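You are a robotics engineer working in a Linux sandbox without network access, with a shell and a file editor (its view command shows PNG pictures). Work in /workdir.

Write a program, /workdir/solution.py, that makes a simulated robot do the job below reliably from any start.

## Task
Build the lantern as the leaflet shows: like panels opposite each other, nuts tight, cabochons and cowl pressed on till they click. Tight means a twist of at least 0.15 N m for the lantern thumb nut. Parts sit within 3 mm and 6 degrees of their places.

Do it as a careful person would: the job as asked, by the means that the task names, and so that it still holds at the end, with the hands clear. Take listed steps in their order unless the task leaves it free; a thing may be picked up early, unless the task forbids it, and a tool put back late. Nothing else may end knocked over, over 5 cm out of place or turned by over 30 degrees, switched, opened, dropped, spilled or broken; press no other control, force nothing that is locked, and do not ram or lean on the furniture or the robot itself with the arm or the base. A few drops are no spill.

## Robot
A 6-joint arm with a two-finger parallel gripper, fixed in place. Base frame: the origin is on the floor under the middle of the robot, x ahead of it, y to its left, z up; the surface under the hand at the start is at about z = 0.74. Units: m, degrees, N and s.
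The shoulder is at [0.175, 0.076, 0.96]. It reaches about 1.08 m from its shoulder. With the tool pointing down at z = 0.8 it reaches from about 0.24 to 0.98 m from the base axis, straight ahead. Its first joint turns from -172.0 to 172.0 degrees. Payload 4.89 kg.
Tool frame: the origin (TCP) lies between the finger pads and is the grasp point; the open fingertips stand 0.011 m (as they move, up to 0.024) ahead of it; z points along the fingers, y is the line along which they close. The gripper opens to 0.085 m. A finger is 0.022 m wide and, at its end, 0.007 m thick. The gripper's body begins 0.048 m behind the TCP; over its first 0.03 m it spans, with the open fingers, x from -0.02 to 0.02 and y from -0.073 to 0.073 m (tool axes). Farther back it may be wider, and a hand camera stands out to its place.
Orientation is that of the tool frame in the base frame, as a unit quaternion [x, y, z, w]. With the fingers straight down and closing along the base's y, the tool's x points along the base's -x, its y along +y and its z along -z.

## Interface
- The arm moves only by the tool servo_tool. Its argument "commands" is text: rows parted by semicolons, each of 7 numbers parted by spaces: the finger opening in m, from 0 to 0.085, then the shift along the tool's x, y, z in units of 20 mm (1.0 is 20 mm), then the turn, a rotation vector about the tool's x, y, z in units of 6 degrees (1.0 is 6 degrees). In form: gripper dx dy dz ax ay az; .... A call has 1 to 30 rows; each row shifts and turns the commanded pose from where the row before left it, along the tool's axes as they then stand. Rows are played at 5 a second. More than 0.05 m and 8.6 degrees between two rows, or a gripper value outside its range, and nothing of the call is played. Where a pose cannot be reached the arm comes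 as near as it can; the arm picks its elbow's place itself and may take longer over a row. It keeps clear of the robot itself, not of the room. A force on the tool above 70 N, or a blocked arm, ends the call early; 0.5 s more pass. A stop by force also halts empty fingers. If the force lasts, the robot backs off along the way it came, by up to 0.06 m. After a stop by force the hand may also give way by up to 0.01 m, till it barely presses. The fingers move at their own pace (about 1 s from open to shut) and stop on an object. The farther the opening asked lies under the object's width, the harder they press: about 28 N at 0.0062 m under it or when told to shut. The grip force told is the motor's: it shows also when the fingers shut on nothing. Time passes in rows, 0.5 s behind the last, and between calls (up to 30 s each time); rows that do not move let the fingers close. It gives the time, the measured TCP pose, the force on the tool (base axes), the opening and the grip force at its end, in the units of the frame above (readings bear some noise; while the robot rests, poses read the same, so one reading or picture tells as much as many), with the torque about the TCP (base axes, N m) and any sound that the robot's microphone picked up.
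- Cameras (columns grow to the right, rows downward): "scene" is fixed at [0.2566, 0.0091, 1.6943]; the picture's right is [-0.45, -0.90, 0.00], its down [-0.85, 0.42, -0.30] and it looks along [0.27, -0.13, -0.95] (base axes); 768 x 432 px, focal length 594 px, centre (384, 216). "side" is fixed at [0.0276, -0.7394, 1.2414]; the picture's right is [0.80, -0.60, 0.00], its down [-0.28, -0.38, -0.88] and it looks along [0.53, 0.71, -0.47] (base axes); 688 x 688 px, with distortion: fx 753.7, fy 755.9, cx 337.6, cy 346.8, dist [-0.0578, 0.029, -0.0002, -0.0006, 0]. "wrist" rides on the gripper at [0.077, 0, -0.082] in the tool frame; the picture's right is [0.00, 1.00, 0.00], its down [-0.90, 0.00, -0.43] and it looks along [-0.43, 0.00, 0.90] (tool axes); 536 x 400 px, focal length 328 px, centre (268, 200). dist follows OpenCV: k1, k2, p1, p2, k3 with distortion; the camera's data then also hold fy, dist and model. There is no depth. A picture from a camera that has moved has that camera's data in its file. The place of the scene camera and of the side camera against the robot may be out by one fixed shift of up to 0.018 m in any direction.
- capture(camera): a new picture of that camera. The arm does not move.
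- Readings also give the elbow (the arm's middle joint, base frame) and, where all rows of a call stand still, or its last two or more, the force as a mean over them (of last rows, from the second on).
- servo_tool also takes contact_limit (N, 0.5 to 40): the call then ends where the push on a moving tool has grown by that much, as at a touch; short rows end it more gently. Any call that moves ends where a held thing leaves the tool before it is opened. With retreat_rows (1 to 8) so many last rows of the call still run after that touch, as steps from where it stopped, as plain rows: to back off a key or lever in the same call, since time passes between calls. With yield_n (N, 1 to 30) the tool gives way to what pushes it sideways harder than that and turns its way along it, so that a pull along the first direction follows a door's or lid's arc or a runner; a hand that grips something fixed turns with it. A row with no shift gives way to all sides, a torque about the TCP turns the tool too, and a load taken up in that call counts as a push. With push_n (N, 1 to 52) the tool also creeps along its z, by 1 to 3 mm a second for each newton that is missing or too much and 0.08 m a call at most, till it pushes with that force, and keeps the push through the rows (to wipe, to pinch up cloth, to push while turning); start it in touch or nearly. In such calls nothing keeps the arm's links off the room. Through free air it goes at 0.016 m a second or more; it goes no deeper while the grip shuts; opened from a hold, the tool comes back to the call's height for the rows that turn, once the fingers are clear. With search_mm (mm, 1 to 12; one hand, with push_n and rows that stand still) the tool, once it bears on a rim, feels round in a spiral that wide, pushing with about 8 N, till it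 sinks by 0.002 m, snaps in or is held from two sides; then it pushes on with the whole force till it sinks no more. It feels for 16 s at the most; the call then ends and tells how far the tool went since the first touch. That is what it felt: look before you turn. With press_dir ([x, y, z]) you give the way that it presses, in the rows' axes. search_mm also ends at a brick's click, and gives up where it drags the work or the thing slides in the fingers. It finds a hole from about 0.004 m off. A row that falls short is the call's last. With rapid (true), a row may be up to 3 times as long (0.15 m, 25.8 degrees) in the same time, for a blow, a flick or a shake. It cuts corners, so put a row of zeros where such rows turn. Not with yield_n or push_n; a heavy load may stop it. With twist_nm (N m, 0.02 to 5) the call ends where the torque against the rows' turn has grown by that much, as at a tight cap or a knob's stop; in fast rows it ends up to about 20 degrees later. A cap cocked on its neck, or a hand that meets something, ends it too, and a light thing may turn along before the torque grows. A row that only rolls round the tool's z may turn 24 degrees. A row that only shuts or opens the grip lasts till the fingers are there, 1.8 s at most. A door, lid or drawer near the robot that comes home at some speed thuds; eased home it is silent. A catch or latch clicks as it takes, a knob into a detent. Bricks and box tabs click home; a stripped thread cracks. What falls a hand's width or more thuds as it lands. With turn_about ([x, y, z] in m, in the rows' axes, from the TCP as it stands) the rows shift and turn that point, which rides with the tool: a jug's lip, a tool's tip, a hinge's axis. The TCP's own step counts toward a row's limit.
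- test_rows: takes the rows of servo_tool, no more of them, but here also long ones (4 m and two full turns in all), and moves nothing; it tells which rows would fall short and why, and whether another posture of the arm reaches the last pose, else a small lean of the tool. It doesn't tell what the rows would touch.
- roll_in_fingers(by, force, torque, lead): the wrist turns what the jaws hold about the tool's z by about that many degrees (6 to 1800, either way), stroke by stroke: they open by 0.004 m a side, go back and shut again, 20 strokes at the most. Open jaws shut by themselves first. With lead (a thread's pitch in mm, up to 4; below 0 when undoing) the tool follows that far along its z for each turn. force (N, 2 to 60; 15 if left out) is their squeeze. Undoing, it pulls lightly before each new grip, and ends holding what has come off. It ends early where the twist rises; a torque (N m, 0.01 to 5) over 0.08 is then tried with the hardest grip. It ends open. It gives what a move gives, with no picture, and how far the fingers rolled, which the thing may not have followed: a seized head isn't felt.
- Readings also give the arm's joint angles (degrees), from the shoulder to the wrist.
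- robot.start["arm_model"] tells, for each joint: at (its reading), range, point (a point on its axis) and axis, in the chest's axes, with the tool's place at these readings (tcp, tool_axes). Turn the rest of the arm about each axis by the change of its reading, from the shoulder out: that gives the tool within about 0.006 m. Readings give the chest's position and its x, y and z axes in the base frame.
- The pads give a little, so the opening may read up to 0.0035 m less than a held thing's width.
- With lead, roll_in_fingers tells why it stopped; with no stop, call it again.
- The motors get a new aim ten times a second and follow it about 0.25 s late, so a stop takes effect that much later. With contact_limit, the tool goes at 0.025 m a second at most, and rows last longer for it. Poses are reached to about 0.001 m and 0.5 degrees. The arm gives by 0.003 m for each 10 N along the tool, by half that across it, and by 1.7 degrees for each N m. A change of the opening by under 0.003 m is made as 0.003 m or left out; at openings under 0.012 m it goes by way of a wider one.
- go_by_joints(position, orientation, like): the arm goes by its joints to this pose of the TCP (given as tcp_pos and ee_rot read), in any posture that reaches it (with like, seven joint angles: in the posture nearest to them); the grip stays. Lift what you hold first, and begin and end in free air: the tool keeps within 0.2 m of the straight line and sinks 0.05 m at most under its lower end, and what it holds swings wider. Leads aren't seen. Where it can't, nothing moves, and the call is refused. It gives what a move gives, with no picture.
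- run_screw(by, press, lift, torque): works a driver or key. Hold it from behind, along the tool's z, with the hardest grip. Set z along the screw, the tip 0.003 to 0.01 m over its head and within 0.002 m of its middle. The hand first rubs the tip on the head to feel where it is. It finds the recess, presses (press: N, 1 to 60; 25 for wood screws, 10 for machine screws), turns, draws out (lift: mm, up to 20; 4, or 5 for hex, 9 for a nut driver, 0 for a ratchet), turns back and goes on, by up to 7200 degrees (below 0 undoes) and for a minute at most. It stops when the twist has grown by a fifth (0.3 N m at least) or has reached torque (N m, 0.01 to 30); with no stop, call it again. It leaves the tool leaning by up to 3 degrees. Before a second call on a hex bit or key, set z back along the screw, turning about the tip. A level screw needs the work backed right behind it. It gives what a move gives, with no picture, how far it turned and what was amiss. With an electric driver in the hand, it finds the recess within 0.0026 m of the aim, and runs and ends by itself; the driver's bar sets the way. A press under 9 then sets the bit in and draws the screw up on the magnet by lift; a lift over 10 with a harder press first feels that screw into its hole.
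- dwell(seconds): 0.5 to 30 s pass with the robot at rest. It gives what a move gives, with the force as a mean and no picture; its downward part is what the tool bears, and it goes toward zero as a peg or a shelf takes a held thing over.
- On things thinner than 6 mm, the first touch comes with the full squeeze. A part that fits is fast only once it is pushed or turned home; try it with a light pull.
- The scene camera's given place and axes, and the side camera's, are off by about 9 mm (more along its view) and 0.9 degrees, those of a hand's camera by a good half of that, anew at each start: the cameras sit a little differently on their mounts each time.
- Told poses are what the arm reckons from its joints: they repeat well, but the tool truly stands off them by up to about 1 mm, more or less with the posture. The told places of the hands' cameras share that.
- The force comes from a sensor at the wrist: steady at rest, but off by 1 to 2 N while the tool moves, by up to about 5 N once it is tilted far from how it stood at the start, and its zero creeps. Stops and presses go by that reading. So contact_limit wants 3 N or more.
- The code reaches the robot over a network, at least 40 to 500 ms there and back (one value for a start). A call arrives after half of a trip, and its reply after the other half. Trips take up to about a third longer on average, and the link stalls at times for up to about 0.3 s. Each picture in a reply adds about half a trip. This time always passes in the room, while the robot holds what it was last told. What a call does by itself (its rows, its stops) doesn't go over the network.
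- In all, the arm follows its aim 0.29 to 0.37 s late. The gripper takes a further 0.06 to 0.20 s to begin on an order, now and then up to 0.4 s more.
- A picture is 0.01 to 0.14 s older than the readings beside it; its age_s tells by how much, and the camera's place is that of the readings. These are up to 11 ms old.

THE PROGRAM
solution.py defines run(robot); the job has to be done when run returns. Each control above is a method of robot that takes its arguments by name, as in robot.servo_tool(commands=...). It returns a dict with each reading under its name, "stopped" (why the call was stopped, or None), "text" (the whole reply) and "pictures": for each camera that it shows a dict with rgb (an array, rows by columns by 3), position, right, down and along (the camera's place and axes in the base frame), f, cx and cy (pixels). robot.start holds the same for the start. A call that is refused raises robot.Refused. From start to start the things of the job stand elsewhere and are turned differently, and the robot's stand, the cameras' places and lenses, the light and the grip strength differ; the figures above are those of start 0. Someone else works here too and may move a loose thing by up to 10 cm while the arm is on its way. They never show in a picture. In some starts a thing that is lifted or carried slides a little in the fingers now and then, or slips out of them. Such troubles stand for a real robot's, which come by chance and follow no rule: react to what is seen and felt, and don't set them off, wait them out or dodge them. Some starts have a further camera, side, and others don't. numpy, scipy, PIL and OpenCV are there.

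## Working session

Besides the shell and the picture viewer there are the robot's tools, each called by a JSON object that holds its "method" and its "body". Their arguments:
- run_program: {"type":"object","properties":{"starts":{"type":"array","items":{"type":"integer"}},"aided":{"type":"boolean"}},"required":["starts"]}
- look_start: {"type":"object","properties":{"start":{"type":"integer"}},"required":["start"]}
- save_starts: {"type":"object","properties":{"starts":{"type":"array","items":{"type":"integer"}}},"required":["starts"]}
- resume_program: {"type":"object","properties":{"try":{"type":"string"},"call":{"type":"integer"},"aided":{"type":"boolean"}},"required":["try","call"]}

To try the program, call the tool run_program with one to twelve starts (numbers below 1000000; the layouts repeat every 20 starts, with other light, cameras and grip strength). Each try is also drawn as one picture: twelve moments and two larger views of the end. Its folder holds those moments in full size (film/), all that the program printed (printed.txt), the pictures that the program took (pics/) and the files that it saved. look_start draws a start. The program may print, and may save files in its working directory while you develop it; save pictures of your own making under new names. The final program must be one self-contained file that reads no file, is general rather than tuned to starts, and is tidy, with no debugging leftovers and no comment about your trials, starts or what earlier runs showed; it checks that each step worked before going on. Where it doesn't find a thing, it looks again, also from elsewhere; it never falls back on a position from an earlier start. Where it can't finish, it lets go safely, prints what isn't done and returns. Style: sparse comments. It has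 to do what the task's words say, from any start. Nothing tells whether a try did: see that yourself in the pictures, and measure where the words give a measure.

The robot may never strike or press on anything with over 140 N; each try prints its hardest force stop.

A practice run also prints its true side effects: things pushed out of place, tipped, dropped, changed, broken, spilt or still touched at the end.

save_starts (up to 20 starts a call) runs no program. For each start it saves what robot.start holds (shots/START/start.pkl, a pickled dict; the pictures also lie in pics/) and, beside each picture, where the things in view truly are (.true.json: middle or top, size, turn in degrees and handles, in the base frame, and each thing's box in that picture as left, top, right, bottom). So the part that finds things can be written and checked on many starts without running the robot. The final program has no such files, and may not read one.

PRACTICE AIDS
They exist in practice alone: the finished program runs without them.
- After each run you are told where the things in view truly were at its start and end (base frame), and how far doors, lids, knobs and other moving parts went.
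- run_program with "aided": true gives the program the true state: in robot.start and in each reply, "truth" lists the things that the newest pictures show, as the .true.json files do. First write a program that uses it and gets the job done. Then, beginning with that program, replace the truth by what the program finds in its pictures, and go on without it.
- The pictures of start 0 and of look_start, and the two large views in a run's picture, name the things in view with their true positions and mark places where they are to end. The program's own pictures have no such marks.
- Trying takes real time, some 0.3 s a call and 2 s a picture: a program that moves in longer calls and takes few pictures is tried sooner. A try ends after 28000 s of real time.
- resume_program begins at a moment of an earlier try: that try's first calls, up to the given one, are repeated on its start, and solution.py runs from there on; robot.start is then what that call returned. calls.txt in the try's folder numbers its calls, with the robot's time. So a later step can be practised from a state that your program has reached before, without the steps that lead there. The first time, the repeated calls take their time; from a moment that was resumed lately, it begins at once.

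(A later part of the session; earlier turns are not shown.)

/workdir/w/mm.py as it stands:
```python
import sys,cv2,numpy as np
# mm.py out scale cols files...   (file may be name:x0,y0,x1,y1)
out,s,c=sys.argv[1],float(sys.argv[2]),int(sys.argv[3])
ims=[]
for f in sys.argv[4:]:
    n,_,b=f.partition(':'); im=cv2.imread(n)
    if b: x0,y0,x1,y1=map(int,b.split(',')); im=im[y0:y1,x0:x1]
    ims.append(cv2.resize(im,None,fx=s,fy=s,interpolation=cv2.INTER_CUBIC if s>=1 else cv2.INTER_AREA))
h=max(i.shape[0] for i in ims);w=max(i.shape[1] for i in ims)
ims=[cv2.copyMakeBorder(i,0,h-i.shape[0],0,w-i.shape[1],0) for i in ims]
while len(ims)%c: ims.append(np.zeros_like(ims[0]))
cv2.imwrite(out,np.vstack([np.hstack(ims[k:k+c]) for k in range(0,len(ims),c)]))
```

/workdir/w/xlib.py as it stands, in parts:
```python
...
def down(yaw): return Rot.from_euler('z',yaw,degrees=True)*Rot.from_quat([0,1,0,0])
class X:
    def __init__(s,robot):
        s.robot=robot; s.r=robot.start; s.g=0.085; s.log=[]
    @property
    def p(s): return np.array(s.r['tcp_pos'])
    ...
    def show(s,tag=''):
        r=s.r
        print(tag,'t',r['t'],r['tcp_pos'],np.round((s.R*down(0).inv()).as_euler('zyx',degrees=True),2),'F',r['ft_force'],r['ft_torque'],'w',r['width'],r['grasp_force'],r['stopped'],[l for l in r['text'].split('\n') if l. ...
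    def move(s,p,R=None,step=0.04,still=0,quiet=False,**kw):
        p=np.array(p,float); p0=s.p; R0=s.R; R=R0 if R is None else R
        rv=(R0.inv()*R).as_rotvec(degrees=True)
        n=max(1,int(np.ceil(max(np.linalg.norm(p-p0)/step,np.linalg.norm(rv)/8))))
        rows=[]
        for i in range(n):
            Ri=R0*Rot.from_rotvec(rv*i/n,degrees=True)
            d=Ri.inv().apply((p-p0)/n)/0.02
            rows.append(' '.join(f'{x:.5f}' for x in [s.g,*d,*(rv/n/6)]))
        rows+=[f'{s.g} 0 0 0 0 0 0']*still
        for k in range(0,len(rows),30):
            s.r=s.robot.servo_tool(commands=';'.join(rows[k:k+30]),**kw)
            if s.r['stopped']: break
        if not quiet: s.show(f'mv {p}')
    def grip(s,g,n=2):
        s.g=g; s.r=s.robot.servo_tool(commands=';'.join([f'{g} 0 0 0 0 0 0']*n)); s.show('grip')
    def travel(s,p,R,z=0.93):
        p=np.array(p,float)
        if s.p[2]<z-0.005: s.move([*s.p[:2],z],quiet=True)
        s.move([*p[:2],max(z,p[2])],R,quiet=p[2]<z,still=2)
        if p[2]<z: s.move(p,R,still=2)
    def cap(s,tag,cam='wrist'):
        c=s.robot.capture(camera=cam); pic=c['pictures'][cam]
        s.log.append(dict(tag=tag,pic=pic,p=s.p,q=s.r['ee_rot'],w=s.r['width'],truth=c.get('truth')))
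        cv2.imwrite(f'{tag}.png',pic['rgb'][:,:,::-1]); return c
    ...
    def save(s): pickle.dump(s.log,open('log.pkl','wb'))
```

View /workdir/w/b.png

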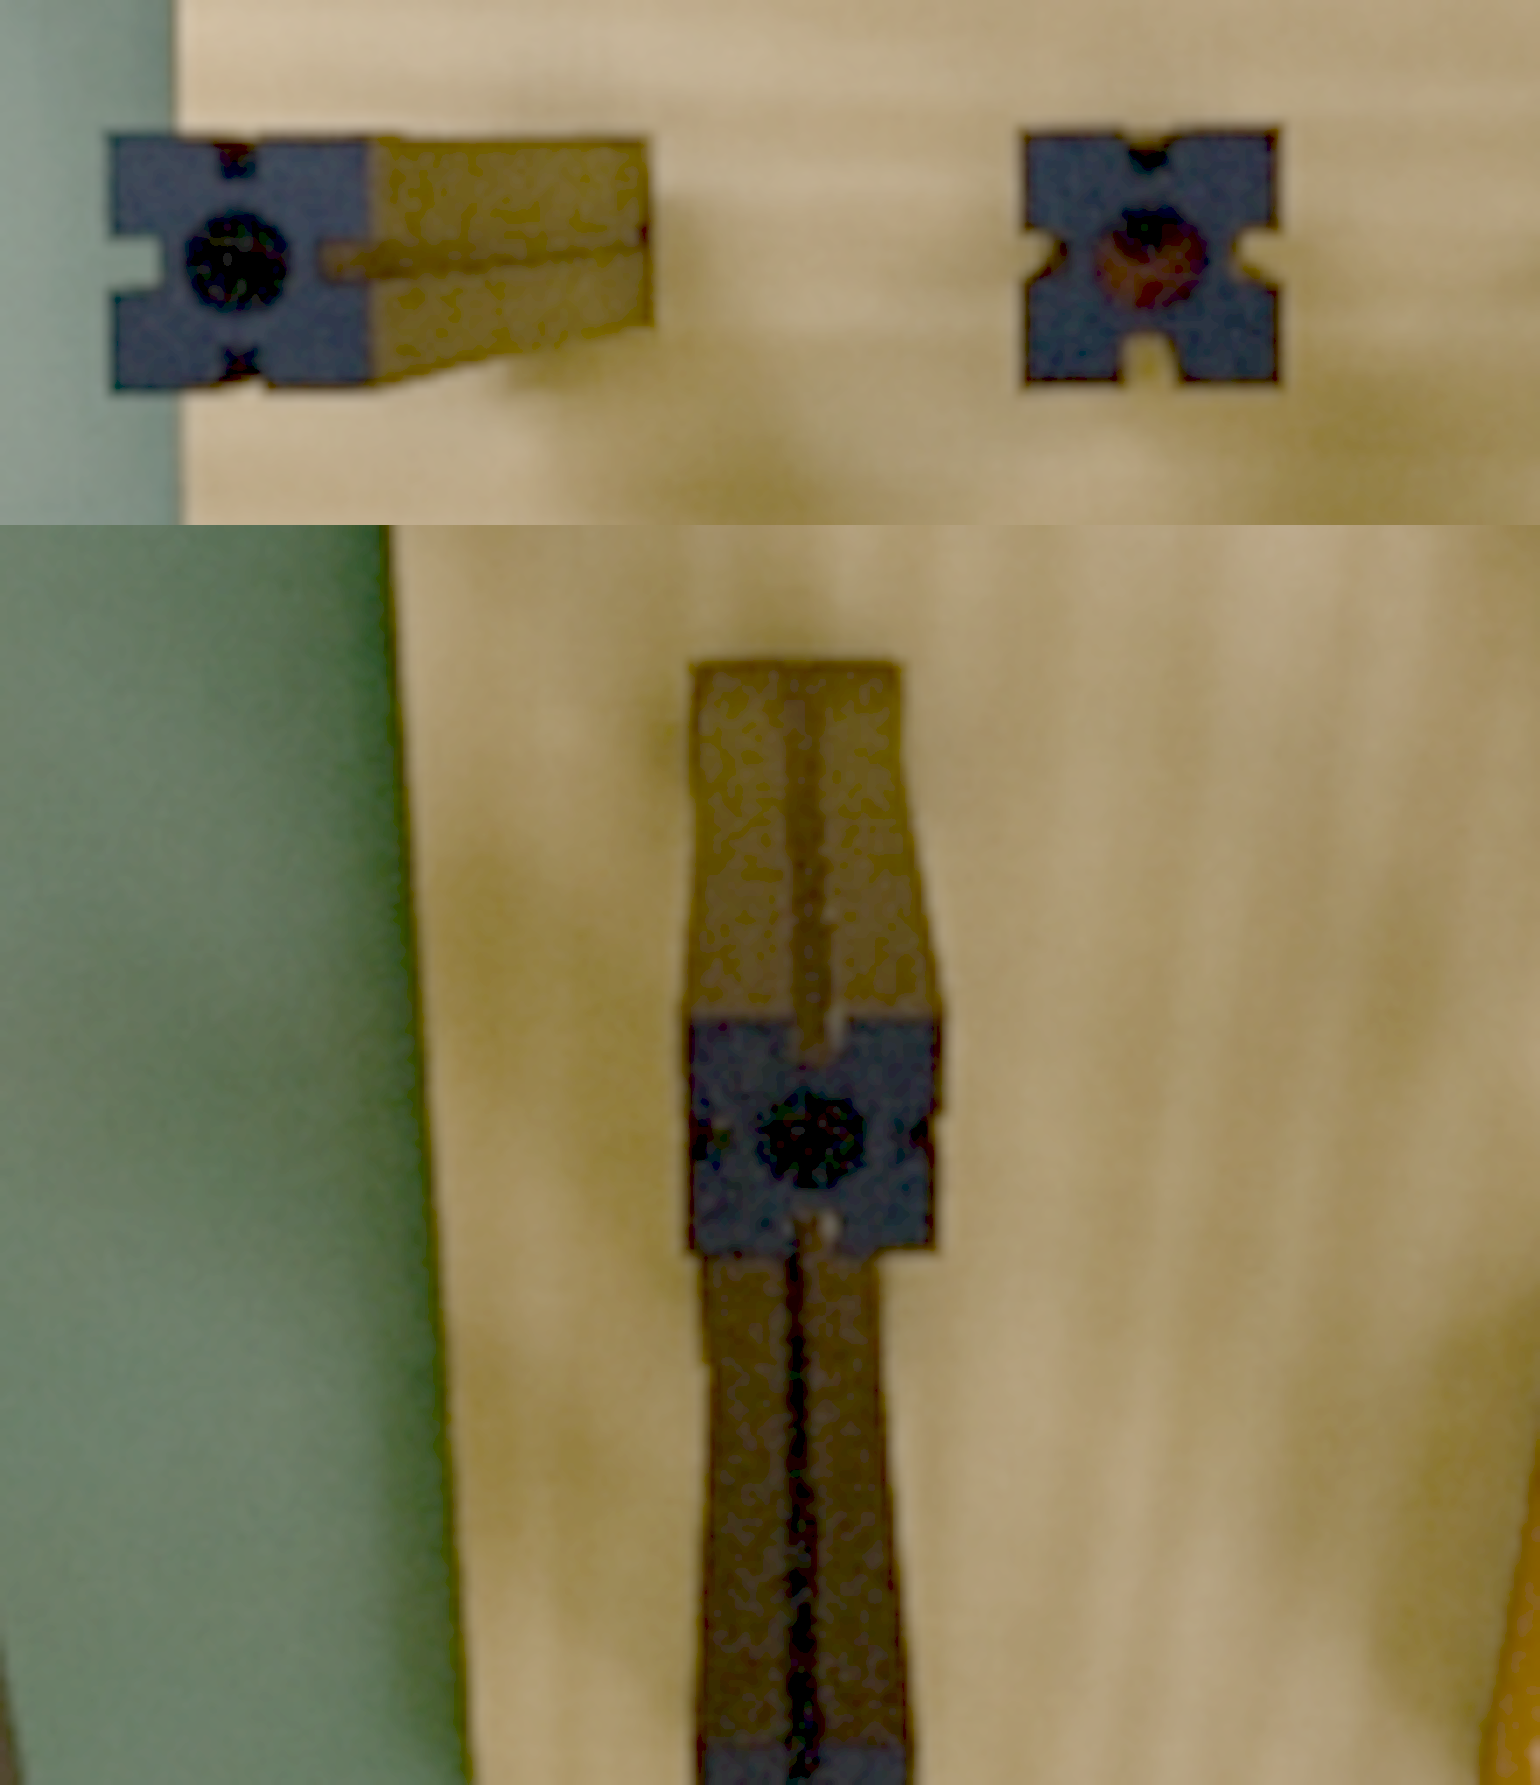

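```bash
cd /workdir; python3 - <<'E'
s=open('w/xlib.py').read()
s=s.replace("s.g=0.085; s.log=[]","s.g=robot.start['width'] if robot.start['grasp_force']<5 else max(0,robot.start['width']-0.008); s.g=min(s.g,.085); s.log=[]; s.cp=s.p; s.cR=s.R")
s=s.replace("p0=s.p; R0=s.R;","p0=s.cp; R0=s.cR;")
s=s.replace("        if not quiet: s.show(f'mv {p}')","""        s.cp=p; s.cR=R
        if s.r['stopped'] or 'push_n' in kw: s.cp=s.p; s.cR=s.R
        if not quiet: s.show(f'mv {p} err {np.round((s.p-p)*1000,1)}')""")
s=s.replace("r['tcp_pos'],np.round","np.round").replace("s.move([*s.p[:2],z]","s.move([*s.cp[:2],z]")
s+='''
def tip(w): return 0.011+np.sqrt(0.0575**2-(0.037-(0.085-w)/2)**2)-0.044
def pick(x,name,xy,ztip,w,yaw=0,extra=0.012):
    print('==',name)
    x.g=w+extra; z=ztip+tip(w)
    x.travel([*xy,z+0.03],down(yaw)); x.move([*xy,z],contact_limit=8); x.cap(name+'_pre')
    x.grip(max(0,w-0.008)); x.cap(name+'_grip')
    x.move([*xy,z+0.02],step=0.005); x.move([*xy,0.97]); x.cap(name+'_up'); x.cap(name+'_side','side')
    return z
def release(x,name,w,extra=0.008):
    x.grip(w+extra); x.move([*x.cp[:2],x.cp[2]+0.03],step=0.01,quiet=True); x.move([*x.cp[:2],0.93],quiet=True); c=x.cap(name+'_done'); x.cap(name+'_doneS','side')
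    print([(t['name'],t['centre'],t['yaw'],t['tilt'],t['foot_top_z']) for t in c['truth'] if abs(t['centre'][0]-.49)<.07 and abs(t['centre'][1]+.145)<.07])
B=np.array([0.4904,-0.1452])
'''
open('w/xlib.py','w').write(s)
E
cat w/xlib.py - > solution.py <<'E'
def run(robot):
    x=X(robot)
    z=pick(x,'cup',[.4915,-.4375],0.7555,0.044)
    x.travel([*B,z+0.035],down(0)); x.cap('cup_over')
    x.move([*B,z+0.010],step=0.004,contact_limit=6)
    x.move(x.cp,still=2); x.move(x.cp+[0,0,0.001],still=2)
    release(x,'cup',0.044)
    z=pick(x,'tea',[.5534,-.4117],0.7630,0.038,yaw=90)
    x.travel([*B,z+0.04],down(0)); x.cap('tea_over')
    x.move([*B,z+0.015],step=0.004,contact_limit=6)
    release(x,'tea',0.038)
    for i,(y,c) in enumerate(zip((.034,.088,.142,.196),((1,1),(1,-1),(-1,1),(-1,-1)))):
        z=pick(x,f'post{i}',[.5555,y+.0004],0.832-0.028,0.016,yaw=0)
        t=B+0.045*np.array(c)
        x.travel([*t,z+0.853-0.744+0.004],down(0),z=0.97); x.cap(f'post{i}_over')
        x.move([*t,z+0.853-0.744-0.015],step=0.004,contact_limit=6)
        x.move([*t,z-0.003],step=0.005,contact_limit=8)
        release(x,f'post{i}',0.016)
    x.save()
E
```

```text
(no output)
```

{"method": "run_program", "body": {"starts": [0], "aided": true}}

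```text
start 0: the program ran to its end; ended at 187 s after 120 calls; force stops 0; side effects: none; picture: runs/005_start0/film.png
truly, at the start (base frame, m): lantern base middle [0.491, -0.146, 0.796], turned -90.0 degrees; grooved post middle [0.556, 0.196, 0.788], turned -90.0 degrees; grooved post middle [0.556, 0.142, 0.788], turned -90.0 degrees; grooved post middle [0.556, 0.088, 0.788], turned -90.0 degrees; grooved post middle [0.556, 0.034, 0.788], turned -90.0 degrees; brass lantern panel middle [0.406, 0.172, 0.785], turned -90.0 degrees; brass lantern panel middle [0.476, 0.058, 0.785], turned -90.0 degrees; copper lantern panel middle [0.406, 0.058, 0.785], turned -90.0 degrees; copper lantern panel middle [0.476, 0.172, 0.785], turned -90.0 degrees; candle cup middle [0.492, -0.438, 0.754], turned -90.0 degrees; tea light middle [0.554, -0.412, 0.762], turned 173.0 degrees; lantern roof middle [0.538, -0.312, 0.765], turned -90.0 degrees; lantern thumb nut middle [0.5, -0.03, 0.747], turned 95.0 degrees; resin cabochon middle [0.392, -0.307, 0.762], turned 124.0 degrees; lantern thumb nut middle [0.428, -0.318, 0.761], turned -90.0 degrees; resin cabochon middle [0.362, -0.362, 0.762], turned -90.0 degrees
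truly, at the end (base frame, m): lantern base middle [0.491, -0.146, 0.796], turned -90.0 degrees; grooved post middle [0.446, -0.19, 0.794], turned -90.0 degrees; grooved post middle [0.446, -0.101, 0.794], turned -90.0 degrees; grooved post middle [0.536, -0.19, 0.794], turned -90.0 degrees; grooved post middle [0.536, -0.101, 0.794], turned -90.0 degrees; brass lantern panel middle [0.406, 0.172, 0.785], turned -90.0 degrees; brass lantern panel middle [0.476, 0.058, 0.785], turned -90.0 degrees; copper lantern panel middle [0.406, 0.058, 0.785], turned -90.0 degrees; copper lantern panel middle [0.476, 0.172, 0.785], turned -90.0 degrees; candle cup middle [0.491, -0.146, 0.776], turned -90.0 degrees; tea light middle [0.491, -0.146, 0.786], turned 82.0 degrees; lantern roof middle [0.538, -0.312, 0.765], turned -90.0 degrees; lantern thumb nut middle [0.5, -0.03, 0.747], turned 95.0 degrees; resin cabochon middle [0.392, -0.307, 0.762], turned 124.0 degrees; lantern thumb nut middle [0.428, -0.318, 0.761], turned -90.0 degrees; resin cabochon middle [0.362, -0.362, 0.762], turned -90.0 degrees
.16, 0.01] w 0.0245 0.0 None ['mean force: [-1.24, 0.15, 0.12]']
[('lantern base', [0.491, -0.146, 0.796], -90.0, 0, [0.74, 0.853]), ('grooved post', [0.446, -0.101, 0.794], -90.0, 0, [0.75, 0.838]), ('grooved post', [0.536, -0.19, 0.794], -90.0, 0, [0.75, 0.838]), ('grooved post', [0.536, -0.101, 0.794], -90.0, 0, [0.75, 0.838]), ('candle cup', [0.491, -0.146, 0.776], -90.0, 0, [0.766, 0.786]), ('tea light', [0.491, -0.146, 0.786], 82.0, 0, [0.778, 0.794])]
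== post3
mv [0.5555 0.1964 0.8584] err [-0.5  0.3  1.3] t 159.3 [ 0.   -0.11  0.11] F [-0.8, -0.1, 0.2] [-0.01, -0.11, 0.01] w 0.0284 0.1 None ['mean force: [-0.28, 0.25, -0.15]']
mv [0.5555 0.1964 0.8284] err [-0.7  0.1  1.2] t 161.5 [ 0.   -0.11  0.11] F [-1.0, 0.4, 0.2] [-0.07, -0.14, 0.01] w 0.0284 0.2 None []
grip t 163.7 [ 0.   -0.11  0.11] F [-0.7, 0.1, 0.4] [-0.08, -0.11, 0.0] w 0.016 18.3 None ['mean force: [-0.82, 0.29, 0.37]']
mv [0.5555 0.1964 0.8484] err [-0.6  0.4  0.7] t 166.0 [ 0.   -0.11  0.11] F [-0.9, 0.4, -0.6] [-0.08, -0.11, 0.0] w 0.016 18.4 None []
mv [0.5555 0.1964 0.97  ] err [-1.2  0.3  0.7] t 167.8 [0.   0.   0.11] F [-0.7, 0.5, -1.2] [-0.07, -0.09, -0.02] w 0.016 18.1 None []
mv [ 0.4454 -0.1902  0.9414] err [-0.3  0.5 -0.1] t 174.1 [0.   0.   0.11] F [-0.9, 0.2, 0.0] [-0.04, -0.12, 0.01] w 0.016 18.2 None ['mean force: [-0.58, -0.12, -0.5]']
mv [ 0.4454 -0.1902  0.9224] err [-0.2  0.4 -0.3] t 176.5 [0.   0.   0.11] F [-0.5, 0.0, 0.0] [-0.03, -0.06, 0.0] w 0.016 18.5 None []
mv [ 0.4454 -0.1902  0.8254] err [-0.2  0.4  9.5] t 181.3 [ 0.   -0.11 -0.  ] F [-0.6, 0.2, -0.3] [-0.19, -0.12, 0.0] w 0.016 18.3 stopped in row 20: the force on the tool changed by as much as was asked; the commanded pose now lies on the row's line, as far along as the tool got ["stopped in row 20: the force on the tool changed by as much as was asked; the commanded pose now lies on the row's line, as far along as the tool got"]
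grip t 182.9 [ 0.  0. -0.] F [-0.8, 0.8, 0.4] [-0.12, -0.1, 0.01] w 0.0245 0.0 None ['mean force: [-0.71, 0.57, 0.14]']
[('lantern base', [0.491, -0.146, 0.796], -90.0, 0, [0.74, 0.853]), ('grooved post', [0.446, -0.19, 0.794], -90.0, 0, [0.75, 0.838]), ('grooved post', [0.446, -0.101, 0.794], -90.0, 0, [0.75, 0.838]), ('grooved post', [0.536, -0.19, 0.794], -90.0, 0, [0.75, 0.838]), ('grooved post', [0.536, -0.101, 0.794], -90.0, 0, [0.75, 0.838]), ('candle cup', [0.491, -0.146, 0.776], -90.0, 0, [0.766, 0.786]), ('tea light', [0.491, -0.146, 0.786], 82.0, 0, [0.778, 0.794])]
```

```bash
cd /workdir; sed -e "s/\['mean force.*//" runs/005_start0/printed.txt | cut -c1-420 | head -60
```

```text
== cup
mv [ 0.4915 -0.4375  0.8076] err [-0.2  0.4  0.3] t 4.3 [ 0.  0. -0.] F [-0.8, 0.8, 0.0] [-0.12, -0.11, 0.01] w 0.0564 0.1 None 
mv [ 0.4915 -0.4375  0.7776] err [-0.4  0.2  0.1] t 6.5 [ 0.  0. -0.] F [-0.3, 0.8, -0.4] [-0.12, -0.03, 0.01] w 0.0564 0.0 None []
grip t 9.8 [ 0.  0. -0.] F [-0.4, 0.6, -0.1] [-0.08, -0.04, 0.02] w 0.044 26.7 None 
mv [ 0.4915 -0.4375  0.7976] err [-0.1  0.3  0. ] t 12.2 [ 0.  0. -0.] F [-0.5, 0.2, -1.3] [-0.03, -0.05, -0.01] w 0.044 27.7 None []
mv [ 0.4915 -0.4375  0.97  ] err [-0.2  0.1  0.5] t 14.2 [ 0.  0. -0.] F [-0.7, 0.9, -1.4] [-0.14, -0.09, -0.01] w 0.044 26.6 None []
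mv [ 0.4904 -0.1452  0.8126] err [-0.5 -0.2  0.2] t 20.0 [ 0.  0. -0.] F [0.2, 1.2, -0.6] [-0.18, 0.04, 0.01] w 0.044 26.5 None 
mv [ 0.4904 -0.1452  0.7876] err [-0.3 -0.2 12.2] t 22.4 [ 0.  0. -0.] F [-0.4, 0.9, 0.7] [-0.12, -0.09, 0.0] w 0.044 27.3 stopped in row 6: the force on the tool changed by as much as was asked; the commanded pose now lies on the row's line, as far along as the tool got ["stopped in row 6: the force on the tool changed by as much as was asked; the commanded pose now lies on the row's line, as far along as the tool g
mv [ 0.4901 -0.1454  0.7998] err [0.  0.  0.1] t 24.0 [ 0.  0. -0.] F [-0.6, 0.8, -0.3] [-0.13, -0.07, 0.0] w 0.044 26.8 None 
mv [ 0.4901 -0.1454  0.8008] err [-0.1 -0.1 -0.1] t 25.6 [ 0.  0. -0.] F [-0.3, 0.6, -0.7] [-0.1, -0.05, 0.01] w 0.044 27.1 None 
grip t 27.1 [ 0.  0. -0.] F [-0.2, 0.7, -0.2] [-0.11, -0.02, 0.01] w 0.052 0.0 None 
[('lantern base', [0.491, -0.146, 0.796], -90.0, 0, [0.74, 0.853]), ('candle cup', [0.491, -0.145, 0.776], -90.0, 0, [0.766, 0.786])]
== tea
mv [ 0.5534 -0.4117  0.8159] err [ 0.3 -0.2 -0.2] t 37.2 [89.84 -0.08  0.24] F [-0.2, 0.7, 0.3] [-0.11, -0.02, -0.01] w 0.0491 0.0 None 
mv [ 0.5534 -0.4117  0.7859] err [ 0.2 -0.3 -0.4] t 39.4 [89.84 -0.08  0.24] F [-0.9, 0.4, 0.3] [-0.08, -0.12, 0.01] w 0.0491 0.0 None []
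grip t 42.3 [89.84 -0.08  0.24] F [-1.0, 0.3, 0.4] [-0.06, -0.13, 0.02] w 0.0376 27.2 None 
mv [ 0.5534 -0.4117  0.8059] err [ 0.1  0.1 -0.2] t 44.7 [89.84 -0.08  0.24] F [-0.7, 0.6, -0.9] [-0.1, -0.08, -0.01] w 0.0376 27.0 None []
mv [ 0.5534 -0.4117  0.97  ] err [ 0.5 -0.2  0.2] t 46.7 [89.84 -0.08  0.24] F [-0.8, 1.1, -0.3] [-0.17, -0.11, -0.01] w 0.0376 27.2 None []
mv [ 0.4904 -0.1452  0.8259] err [0.2 0.2 0.2] t 53.3 [ 0.   -0.23  0.23] F [-0.7, 0.7, 0.1] [-0.12, -0.09, 0.01] w 0.0376 26.9 None 
mv [ 0.4904 -0.1452  0.8009] err [ 0.4 -0.3  9.2] t 55.9 [ 0.   -0.23  0.23] F [-0.4, 0.7, 1.5] [-0.13, -0.08, 0.02] w 0.0376 27.1 stopped in row 7: the force on the tool changed by as much as was asked; the commanded pose now lies on the row's line, as far along as the tool got ["stopped in row 7: the force on the tool changed by as much as was asked; the commanded pose now lies on the row's line, as far along as th
grip t 57.5 [ 0.   -0.23  0.23] F [-0.7, 0.4, 0.5] [-0.07, -0.09, 0.0] w 0.0464 0.1 None 
[('lantern base', [0.491, -0.146, 0.796], -90.0, 0, [0.74, 0.853]), ('candle cup', [0.491, -0.146, 0.776], -90.0, 0, [0.766, 0.786]), ('tea light', [0.491, -0.146, 0.786], 82.0, 0, [0.778, 0.794])]
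== post0
mv [0.5555 0.0344 0.8584] err [-0.3  0.4 -1.2] t 65.8 [ 0.    0.34 -0.23] F [-0.6, 0.9, 0.6] [-0.12, -0.08, 0.01] w 0.0284 0.0 None 
mv [0.5555 0.0344 0.8284] err [-0.6  0.7 -1.1] t 68.0 [ 0.    0.34 -0.23] F [-0.6, 0.9, -0.1] [-0.13, -0.08, 0.01] w 0.0284 0.1 None []
grip t 70.1 [ 0.    0.34 -0.23] F [-0.5, 1.2, 0.0] [-0.15, -0.06, 0.0] w 0.016 18.5 None 
mv [0.5555 0.0344 0.8484] err [-0.4  0.1 -0.8] t 72.5 [ 0.    0.34 -0.23] F [-0.2, 0.4, -1.0] [-0.06, -0.02, -0.01] w 0.016 18.1 None []
mv [0.5555 0.0344 0.97  ] err [ 0.4  1.  -1.9] t 74.3 [ 0.    0.34 -0.23] F [-0.3, 0.6, -1.2] [-0.1, -0.04, -0.02] w 0.016 18.5 None []
mv [ 0.5354 -0.1002  0.9414] err [ 0.1  0.7 -0.3] t 78.9 [ 0.    0.34 -0.23] F [-0.3, 0.0, -0.1] [-0.01, -0.04, -0.01] w 0.016 18.2 None 
mv [ 0.5354 -0.1002  0.9224] err [ 0.3  0.4 -0.3] t 81.3 [ 0.    0.34 -0.23] F [-0.4, 0.2, 0.1] [-0.04, -0.04, 0.02] w 0.016 18.1 None []
mv [ 0.5354 -0.1002  0.8254] err [-0.2  0.1  7.9] t 86.3 [ 0.    0.34 -0.23] F [-0.8, 0.1, 1.6] [-0.05, -0.11, -0.01] w 0.016 18.1 stopped in row 20: the force on the tool changed by as much as was asked; the commanded pose now lies on the row's line, as far along as the tool got ["stopped in row 20: the force on the tool changed by as much as was asked; the commanded pose now lies on the row's line, as far along as 
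grip t 88.1 [ 0.    0.34 -0.23] F [-0.6, 0.4, 0.9] [-0.06, -0.08, 0.0] w 0.0245 0.1 None 
[('lantern base', [0.491, -0.146, 0.796], -90.0, 0, [0.74, 0.853]), ('grooved post', [0.536, -0.101, 0.794], -90.0, 0, [0.75, 0.838]), ('candle cup', [0.491, -0.146, 0.776], -90.0, 0, [0.766, 0.786]), ('tea light', [0.491, -0.146, 0.786], 82.0, 0, [0.778, 0.794])]
== post1
mv [0.5555 0.0884 0.8584] err [ 0.4  0.2 -0.7] t 96.1 [ 0.    0.11 -0.  ] F [-0.3, 0.7, 0.6] [-0.12, -0.02, 0.01] w 0.0284 0.1 None 
mv [0.5555 0.0884 0.8284] err [-0.2  0.8 -0.1] t 98.3 [ 0.    0.11 -0.  ] F [-0.7, 0.7, 0.1] [-0.13, -0.08, 0.01] w 0.0284 0.1 None []
grip t 100.7 [ 0.    0.11 -0.11] F [-0.5, 0.5, 0.1] [-0.13, -0.06, 0.01] w 0.016 18.1 None 
mv [0.5555 0.0884 0.8484] err [ 0.6  0.3 -0.1] t 103.1 [ 0.    0.11 -0.  ] F [0.1, 0.8, -0.8] [-0.13, 0.03, -0.02] w 0.016 18.5 None []
mv [0.5555 0.0884 0.97  ] err [ 0.2  0.2 -0.2] t 104.9 [ 0.    0.11 -0.  ] F [-0.4, 0.3, -1.0] [-0.06, -0.04, 0.0] w 0.016 18.0 None []
mv [ 0.5354 -0.1902  0.9414] err [-0.2  0.1 -0.3] t 110.1 [ 0.    0.11 -0.  ] F [-0.6, 0.7, 0.0] [-0.11, -0.07, 0.0] w 0.016 18.4 None 
mv [ 0.5354 -0.1902  0.9224] err [ 0.1 -0.  -0.5] t 112.5 [ 0.    0.11 -0.  ] F [-0.2, 0.3, -0.4] [-0.06, -0.02, 0.0] w 0.016 18.3 None []
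mv [ 0.5354 -0.1902  0.8254] err [-0.2  0.3  8.7] t 117.4 [ 0.    0.   -0.11] F [-0.3, 0.1, 0.9] [-0.07, -0.13, 0.0] w 0.016 18.0 stopped in row 20: the force on the tool changed by as much as was asked; the commanded pose now lies on the row's line, as far along as the tool got ["stopped in row 20: the force on the tool changed by as much as was asked; the commanded pose now lies on the row's line, as far along as t
grip t 119.0 [ 0.  0. -0.] F [-0.5, 0.5, 0.3] [-0.08, -0.07, 0.0] w 0.0245 0.0 None 
[('lantern base', [0.491, -0.146, 0.796], -90.0, 0, [0.74, 0.853]), ('grooved post', [0.536, -0.19, 0.794], -90.0, 0, [0.75, 0.838]), ('grooved post', [0.536, -0.101, 0.794], -90.0, 0, [0.75, 0.838]), ('candle cup', [0.491, -0.146, 0.776], -90.0, 0, [0.766, 0.786]), ('tea light', [0.491, -0.146, 0.786], 82.0, 0, [0.778, 0.794])]
== post2
mv [0.5555 0.1424 0.8584] err [0.1 0.2 0.6] t 127.9 [ 0.    0.   -0.11] F [-0.6, 0.5, 0.1] [-0.07, -0.07, 0.02] w 0.0284 0.1 None 
mv [0.5555 0.1424 0.8284] err [0.6 0.  1.1] t 130.0 [ 0.    0.   -0.11] F [-0.9, 0.3, 0.2] [-0.07, -0.1, 0.01] w 0.0284 0.0 None []
grip t 132.2 [ 0.    0.   -0.11] F [-0.7, 0.2, 0.2] [-0.03, -0.1, 0.01] w 0.016 18.4 None 
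mv [0.5555 0.1424 0.8484] err [0.1 0.  0.4] t 134.7 [ 0.    0.11 -0.11] F [-0.7, 0.9, -0.7] [-0.15, -0.08, -0.01] w 0.016 18.0 None []
mv [0.5555 0.1424 0.97  ] err [ 0.  -0.3  1. ] t 136.5 [ 0.    0.11 -0.11] F [-0.8, 0.7, -0.5] [-0.11, -0.11, 0.0] w 0.016 17.8 None []
mv [ 0.4454 -0.1002  0.9414] err [ 0.4 -0.8  0.7] t 141.8 [ 0.    0.   -0.11] F [-0.7, 0.2, -0.1] [-0.04, -0.1, 0.0] w 0.016 17.9 None 
mv [ 0.4454 -0.1002  0.9224] err [ 0.8 -0.7  0.5] t 144.1 [ 0.  0. -0.] F [-0.6, 0.6, 0.0] [-0.08, -0.07, 0.01] w 0.016 18.1 None []
mv [ 0.4454 -0.1002  0.8254] err [ 1.2 -0.7  9.9] t 149.0 [ 0.    0.   -0.11] F [-1.6, 0.5, 0.4] [-0.04, -0.15, 0.02] w 0.016 17.8 stopped in row 20: the force on the tool changed by as much as was asked; the commanded pose now lies on the row's line, as far along as the tool got ["stopped in row 20: the force on the tool changed by as much as was asked; the commanded pose now lies on the row's line, as far along as 
grip t 150.6 [ 0.    0.   -0.11] F [-1.3, 0.0, 0.1] [-0.02, -0.16, 0.01] w 0.0245 0.0 None 
[('lantern base', [0.491, -0.146, 0.796], -90.0, 0, [0.74, 0.853]), ('grooved post', [0.446, -0.101, 0.794], -90.0, 0, [0.75, 0.838]), ('grooved post', [0.536, -0.19, 0.794], -90.0, 0, [0.75, 0.838]), ('grooved post', [0.536, -0.101, 0.794], -90.0, 0, [0.75, 0.838]), ('candle cup', [0.491, -0.146, 0.776], -90.0, 0, [0.766, 0.786]), ('tea light', [0.491, -0.146, 0.786], 82.0, 0, [0.778, 0.794])]
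== post3
mv [0.5555 0.1964 0.8584] err [-0.5  0.3  1.3] t 159.3 [ 0.   -0.11  0.11] F [-0.8, -0.1, 0.2] [-0.01, -0.11, 0.01] w 0.0284 0.1 None 
mv [0.5555 0.1964 0.8284] err [-0.7  0.1  1.2] t 161.5 [ 0.   -0.11  0.11] F [-1.0, 0.4, 0.2] [-0.07, -0.14, 0.01] w 0.0284 0.2 None []
grip t 163.7 [ 0.   -0.11  0.11] F [-0.7, 0.1, 0.4] [-0.08, -0.11, 0.0] w 0.016 18.3 None 
mv [0.5555 0.1964 0.8484] err [-0.6  0.4  0.7] t 166.0 [ 0.   -0.11  0.11] F [-0.9, 0.4, -0.6] [-0.08, -0.11, 0.0] w 0.016 18.4 None []
```

```bash
cd /workdir/runs/005_start0; C=:130,130,410,400; python3 /workdir/w/mm.py /workdir/w/a.png 2 3 cup_pre.png$C cup_grip.png$C cup_over.png$C tea_grip.png$C tea_over.png$C post0_pre.png$C post0_up.png$C post0_over.png$C post3_over.png$C; tail -2 calls.txt
```

```text
119 186.4 s capture
120 186.8 s capture
```

View /workdir/w/a.png

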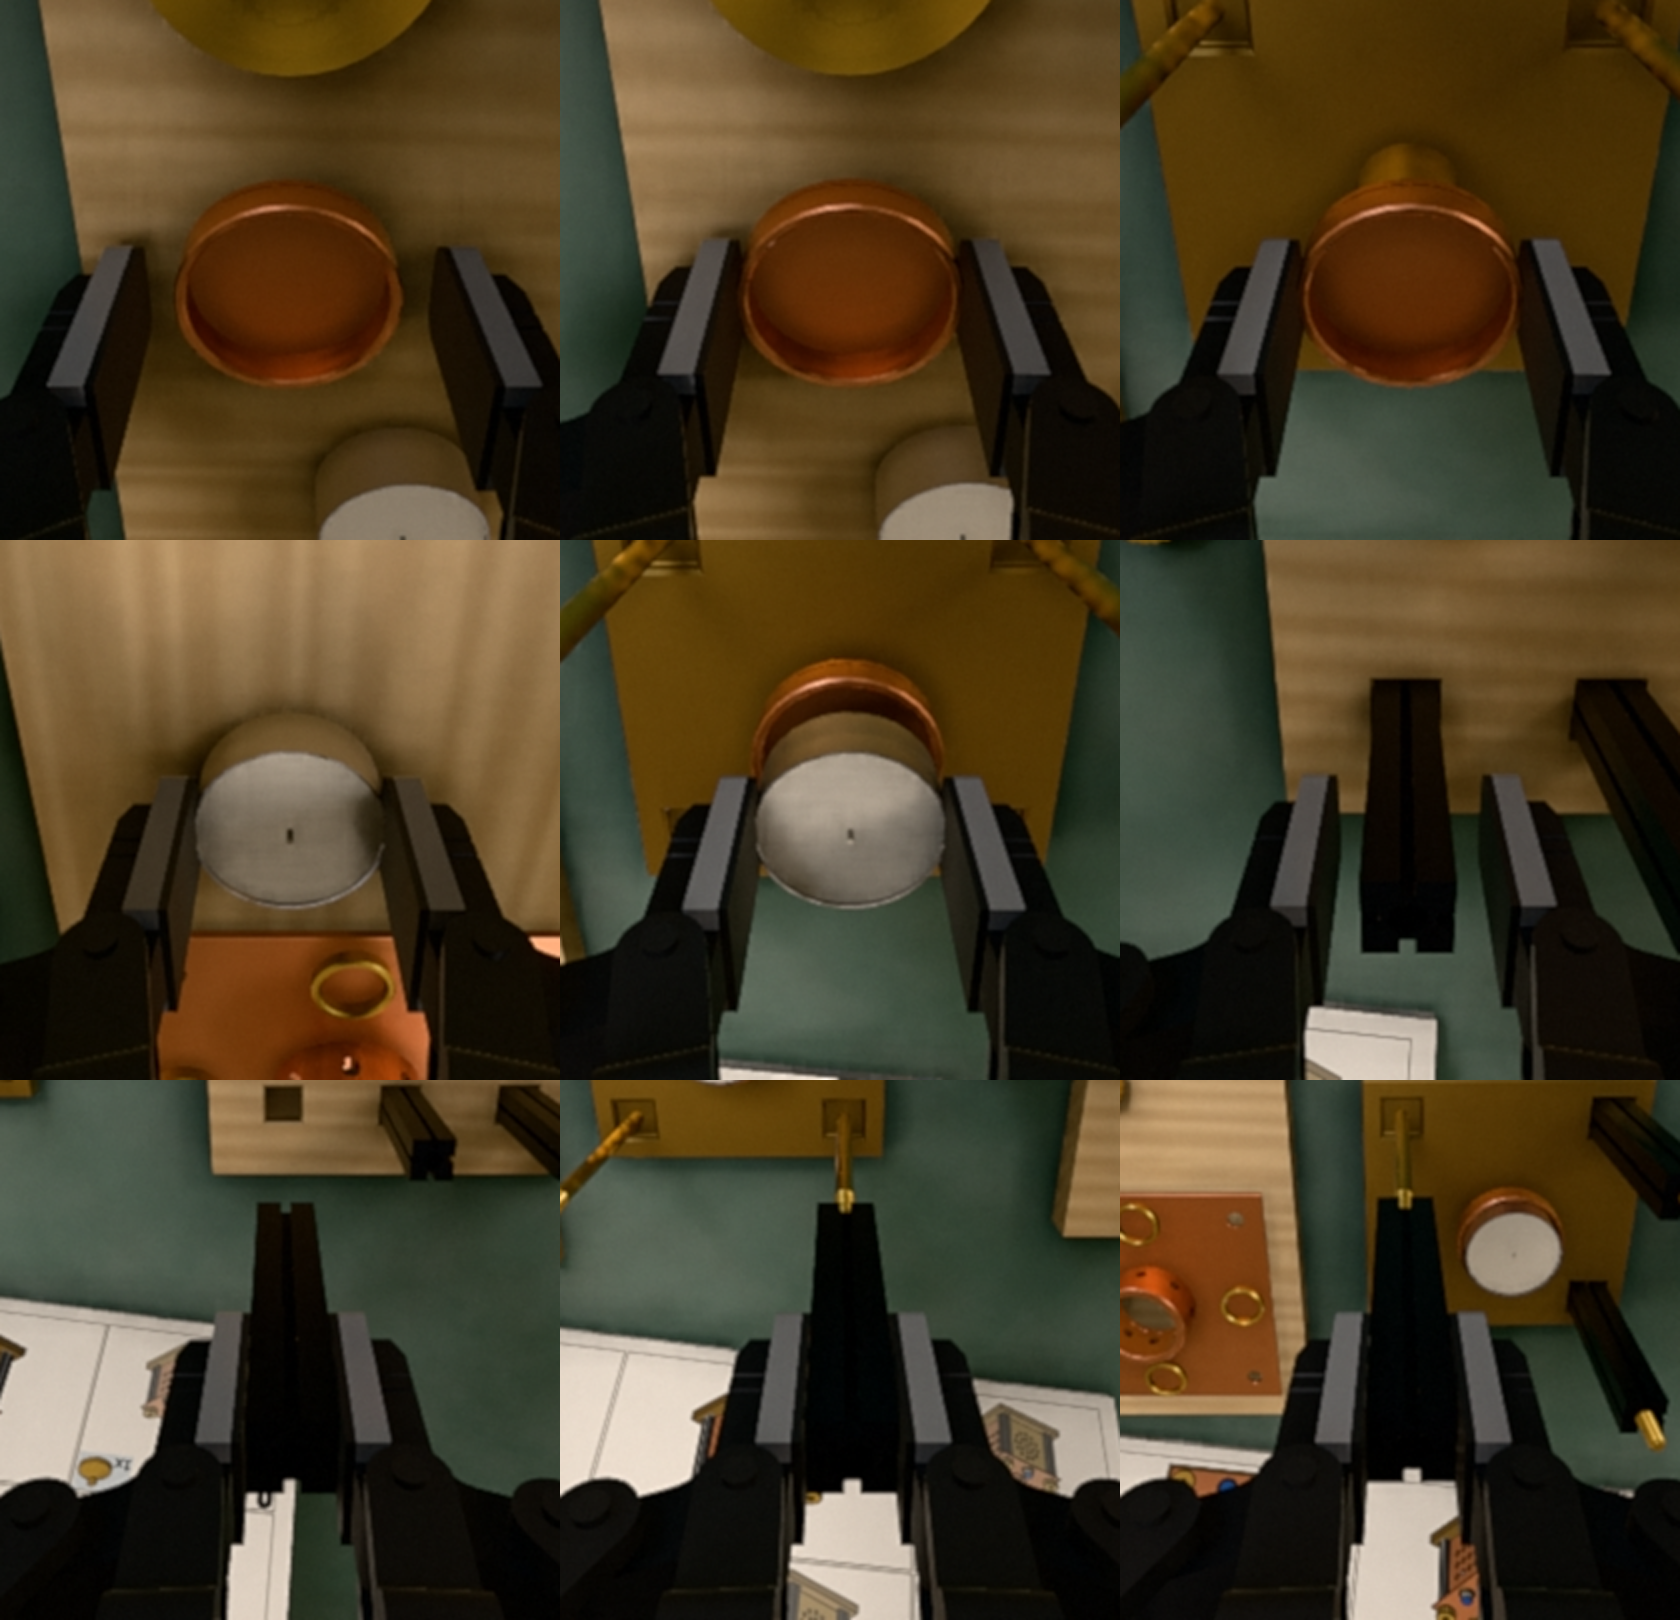

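```bash
cd /workdir; python3 - <<'E'
s=open('w/xlib.py').read()
s=s.replace("""r['stopped'],[l for""","""(r['stopped'] or '')[:90],[l for""").replace("not in ('t',","not in ('mean force','t',").replace("""tool's z of")])""","""tool's z of") and l!=r['stopped']] or '')""")
s=s.replace("if s.r['stopped'] or 'push_n' in kw: s.cp=s.p; s.cR=s.R","""if s.r['stopped']: d=(p-p0)/np.linalg.norm(p-p0+1e-9); s.cp=p0+d*((s.p-p0)@d)
        if 'push_n' in kw: s.cp=s.p
        elif not s.r['stopped'] and 'contact_limit' not in kw: s.cp=s.cp+0.3*(s.p-s.cp)""")
s=s.replace("print([(t['name']","print([(t['name'][-9:]").replace("abs(t['centre'][1]+.145)<.07]","abs(t['centre'][1]+.145)<.07 and (name[:3] in t['name'] or 'base' in t['name'])]")
open('w/xlib.py','w').write(s)
E
cat w/xlib.py - > solution.py <<'E'
def run(robot):
    x=X(robot)
    x.r=robot.dwell(seconds=0.5); x.cp=x.p; x.cR=down(0); x.g=0.03
    for i,(xy,c,yaw) in enumerate((((.406,.172),(1,0),90),((.476,.058),(-1,0),90),((.406,.058),(0,1),0),((.476,.172),(0,-1),0))):
        z=pick(x,f'pan{i}',np.array(xy)+[-.0005,.0004],0.827-0.022,0.0012,yaw=90,extra=0.018)
        t=B+0.045*np.array(c)
        x.travel([*t,z+0.838-0.744+0.006],down(yaw),z=0.97); x.cap(f'pan{i}_over')
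        x.move([*t,z+0.838-0.744-0.015],step=0.004,contact_limit=6)
        x.move([*t,z+0.005],step=0.005,contact_limit=8)
        release(x,f'pan{i}',0.0012,0.014)
    z=pick(x,'roof',[.5372,-.3118],0.761,0.040)
    x.travel([*B,z+0.853-0.754+0.004],down(0),z=0.93); x.cap('roof_over')
    x.move([*B,z+0.838-0.754-0.005],step=0.003,contact_limit=8)
    release(x,'roof',0.040)
    x.save()
E
```

```text
(no output)
```

{"method": "resume_program", "body": {"try": "runs/005_start0", "call": 120, "aided": true}}

```text
start 0: the program ran to its end; ended at 343 s after 100 calls; force stops 0; side effects: none; picture: runs/006_start0/film.png
truly, at the start (base frame, m): lantern base middle [0.491, -0.146, 0.796], turned -90.0 degrees; grooved post middle [0.556, 0.196, 0.788], turned -90.0 degrees; grooved post middle [0.556, 0.142, 0.788], turned -90.0 degrees; grooved post middle [0.556, 0.088, 0.788], turned -90.0 degrees; grooved post middle [0.556, 0.034, 0.788], turned -90.0 degrees; brass lantern panel middle [0.406, 0.172, 0.785], turned -90.0 degrees; brass lantern panel middle [0.476, 0.058, 0.785], turned -90.0 degrees; copper lantern panel middle [0.406, 0.058, 0.785], turned -90.0 degrees; copper lantern panel middle [0.476, 0.172, 0.785], turned -90.0 degrees; candle cup middle [0.492, -0.438, 0.754], turned -90.0 degrees; tea light middle [0.554, -0.412, 0.762], turned 173.0 degrees; lantern roof middle [0.538, -0.312, 0.765], turned -90.0 degrees; lantern thumb nut middle [0.5, -0.03, 0.747], turned 95.0 degrees; resin cabochon middle [0.392, -0.307, 0.762], turned 124.0 degrees; lantern thumb nut middle [0.428, -0.318, 0.761], turned -90.0 degrees; resin cabochon middle [0.362, -0.362, 0.762], turned -90.0 degrees
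truly, at the end (base frame, m): lantern base middle [0.491, -0.146, 0.796], turned -90.0 degrees; grooved post middle [0.446, -0.19, 0.794], turned -90.0 degrees; grooved post middle [0.446, -0.1, 0.794], turned -90.0 degrees; grooved post middle [0.536, -0.191, 0.794], turned -91.0 degrees; brass lantern panel middle [0.536, -0.146, 0.795], turned -90.0 degrees; brass lantern panel middle [0.446, -0.146, 0.795], turned -90.0 degrees; copper lantern panel middle [0.491, -0.1, 0.795], turned -180.0 degrees; copper lantern panel middle [0.49, -0.19, 0.795], turned 180.0 degrees; candle cup middle [0.491, -0.146, 0.776], turned -90.0 degrees; tea light middle [0.491, -0.146, 0.786], turned 82.0 degrees; lantern roof middle [0.491, -0.145, 0.85], turned -90.0 degrees; lantern thumb nut middle [0.5, -0.03, 0.747], turned 95.0 degrees; resin cabochon middle [0.392, -0.307, 0.762], turned 124.0 degrees; lantern thumb nut middle [0.428, -0.318, 0.761], turned -90.0 degrees; resin cabochon middle [0.362, -0.362, 0.762], turned -90.0 degrees; lantern thumb nut middle [0.428, -0.372, 0.761], turned -90.0 degrees
.17, -0.01] w 0.0012 21.3  
mv [0.4755 0.1724 0.97  ] err [0.  0.4 0.4] t 297.6 [90.    0.    0.16] F [-0.8, 0.8, -1.9] [-0.12, -0.1, -0.01] w 0.0012 21.5  
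mv [ 0.4904 -0.1902  0.9293] err [ 0.3  0.6 -0.8] t 304.1 [ 0.   -0.11  0.11] F [-0.3, 0.5, -0.9] [-0.1, -0.04, 0.01] w 0.0012 20.7  
mv [ 0.4904 -0.1902  0.9083] err [ 0.5  0.4 -0.9] t 306.7 [ 0.   -0.11  0.11] F [-0.3, 0.6, -0.4] [-0.12, -0.03, 0.02] w 0.0012 21.2  
mv [ 0.4904 -0.1902  0.8343] err [0.4 0.3 5.3] t 310.7 [ 0.   -0.11  0.11] F [-1.1, 1.2, 1.7] [-0.17, -0.12, 0.01] w 0.0012 21.1 stopped in row 15: the force on the tool changed by as much as was asked; the commanded po 
grip t 312.5 [ 0.   -0.11  0.11] F [-1.2, 0.9, 0.2] [-0.15, -0.16, 0.0] w 0.0148 0.0  
[('tern base', [0.491, -0.146, 0.796], -90.0, 0, [0.74, 0.853]), ('ern panel', [0.536, -0.146, 0.795], -90.0, 0, [0.754, 0.837]), ('ern panel', [0.446, -0.146, 0.795], -90.0, 0, [0.754, 0.837]), ('ern panel', [0.491, -0.1, 0.795], -180.0, 0, [0.754, 0.837]), ('ern panel', [0.49, -0.19, 0.795], -180.0, 0, [0.754, 0.837])]
== roof
mv [ 0.5372 -0.3118  0.8136] err [0.  0.9 0.1] t 320.7 [ 0.   -0.11  0.11] F [-1.1, 0.6, -0.4] [-0.11, -0.16, 0.01] w 0.052 0.0  
mv [ 0.5372 -0.3118  0.7836] err [0.8 0.  0.4] t 322.9 [ 0.   -0.11  0.11] F [-1.0, 0.8, 0.0] [-0.14, -0.14, 0.01] w 0.052 0.1  
grip t 325.0 [ 0.   -0.11 -0.  ] F [-1.0, 0.2, 0.1] [0.03, -0.17, 0.04] w 0.042 27.3  
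mv [ 0.5372 -0.3118  0.8036] err [ 0.2  0.1 -0.9] t 327.4 [ 0.   -0.11  0.11] F [-1.3, 0.6, -4.5] [-0.11, -0.17, 0.0] w 0.042 26.9  
mv [ 0.5372 -0.3118  0.97  ] err [ 0.2 -0.5  0. ] t 329.4 [ 0.   -0.11  0.11] F [-0.9, 0.6, -4.5] [-0.11, -0.11, 0.0] w 0.042 26.4  
mv [ 0.4904 -0.1452  0.8866] err [-0.6  0.2  0.6] t 334.5 [ 0.   -0.11  0.11] F [-0.9, 0.3, -3.6] [-0.06, -0.13, 0.0] w 0.042 27.0  
mv [ 0.4904 -0.1452  0.8626] err [-0.1 -0.2  5.3] t 337.7 [ 0.   -0.11 -0.  ] F [-1.1, 1.1, -2.1] [-0.2, -0.16, 0.0] w 0.042 27.1 stopped in row 9: the force on the tool changed by as much as was asked; the commanded pos 
grip t 339.3 [ 0.   -0.11 -0.  ] F [-0.8, 0.8, 0.2] [-0.13, -0.11, 0.01] w 0.0488 0.0  
[('tern base', [0.491, -0.146, 0.796], -90.0, 0, [0.74, 0.853]), ('oved post', [0.446, -0.19, 0.794], -90.0, 0, [0.75, 0.838]), ('oved post', [0.446, -0.1, 0.794], -90.0, 0, [0.75, 0.838]), ('oved post', [0.536, -0.191, 0.794], -91.0, 0, [0.75, 0.838]), ('oved post', [0.536, -0.1, 0.794], -90.0, 0, [0.75, 0.838]), ('tern roof', [0.491, -0.145, 0.85], -90.0, 0, [0.838, 0.861])]
```

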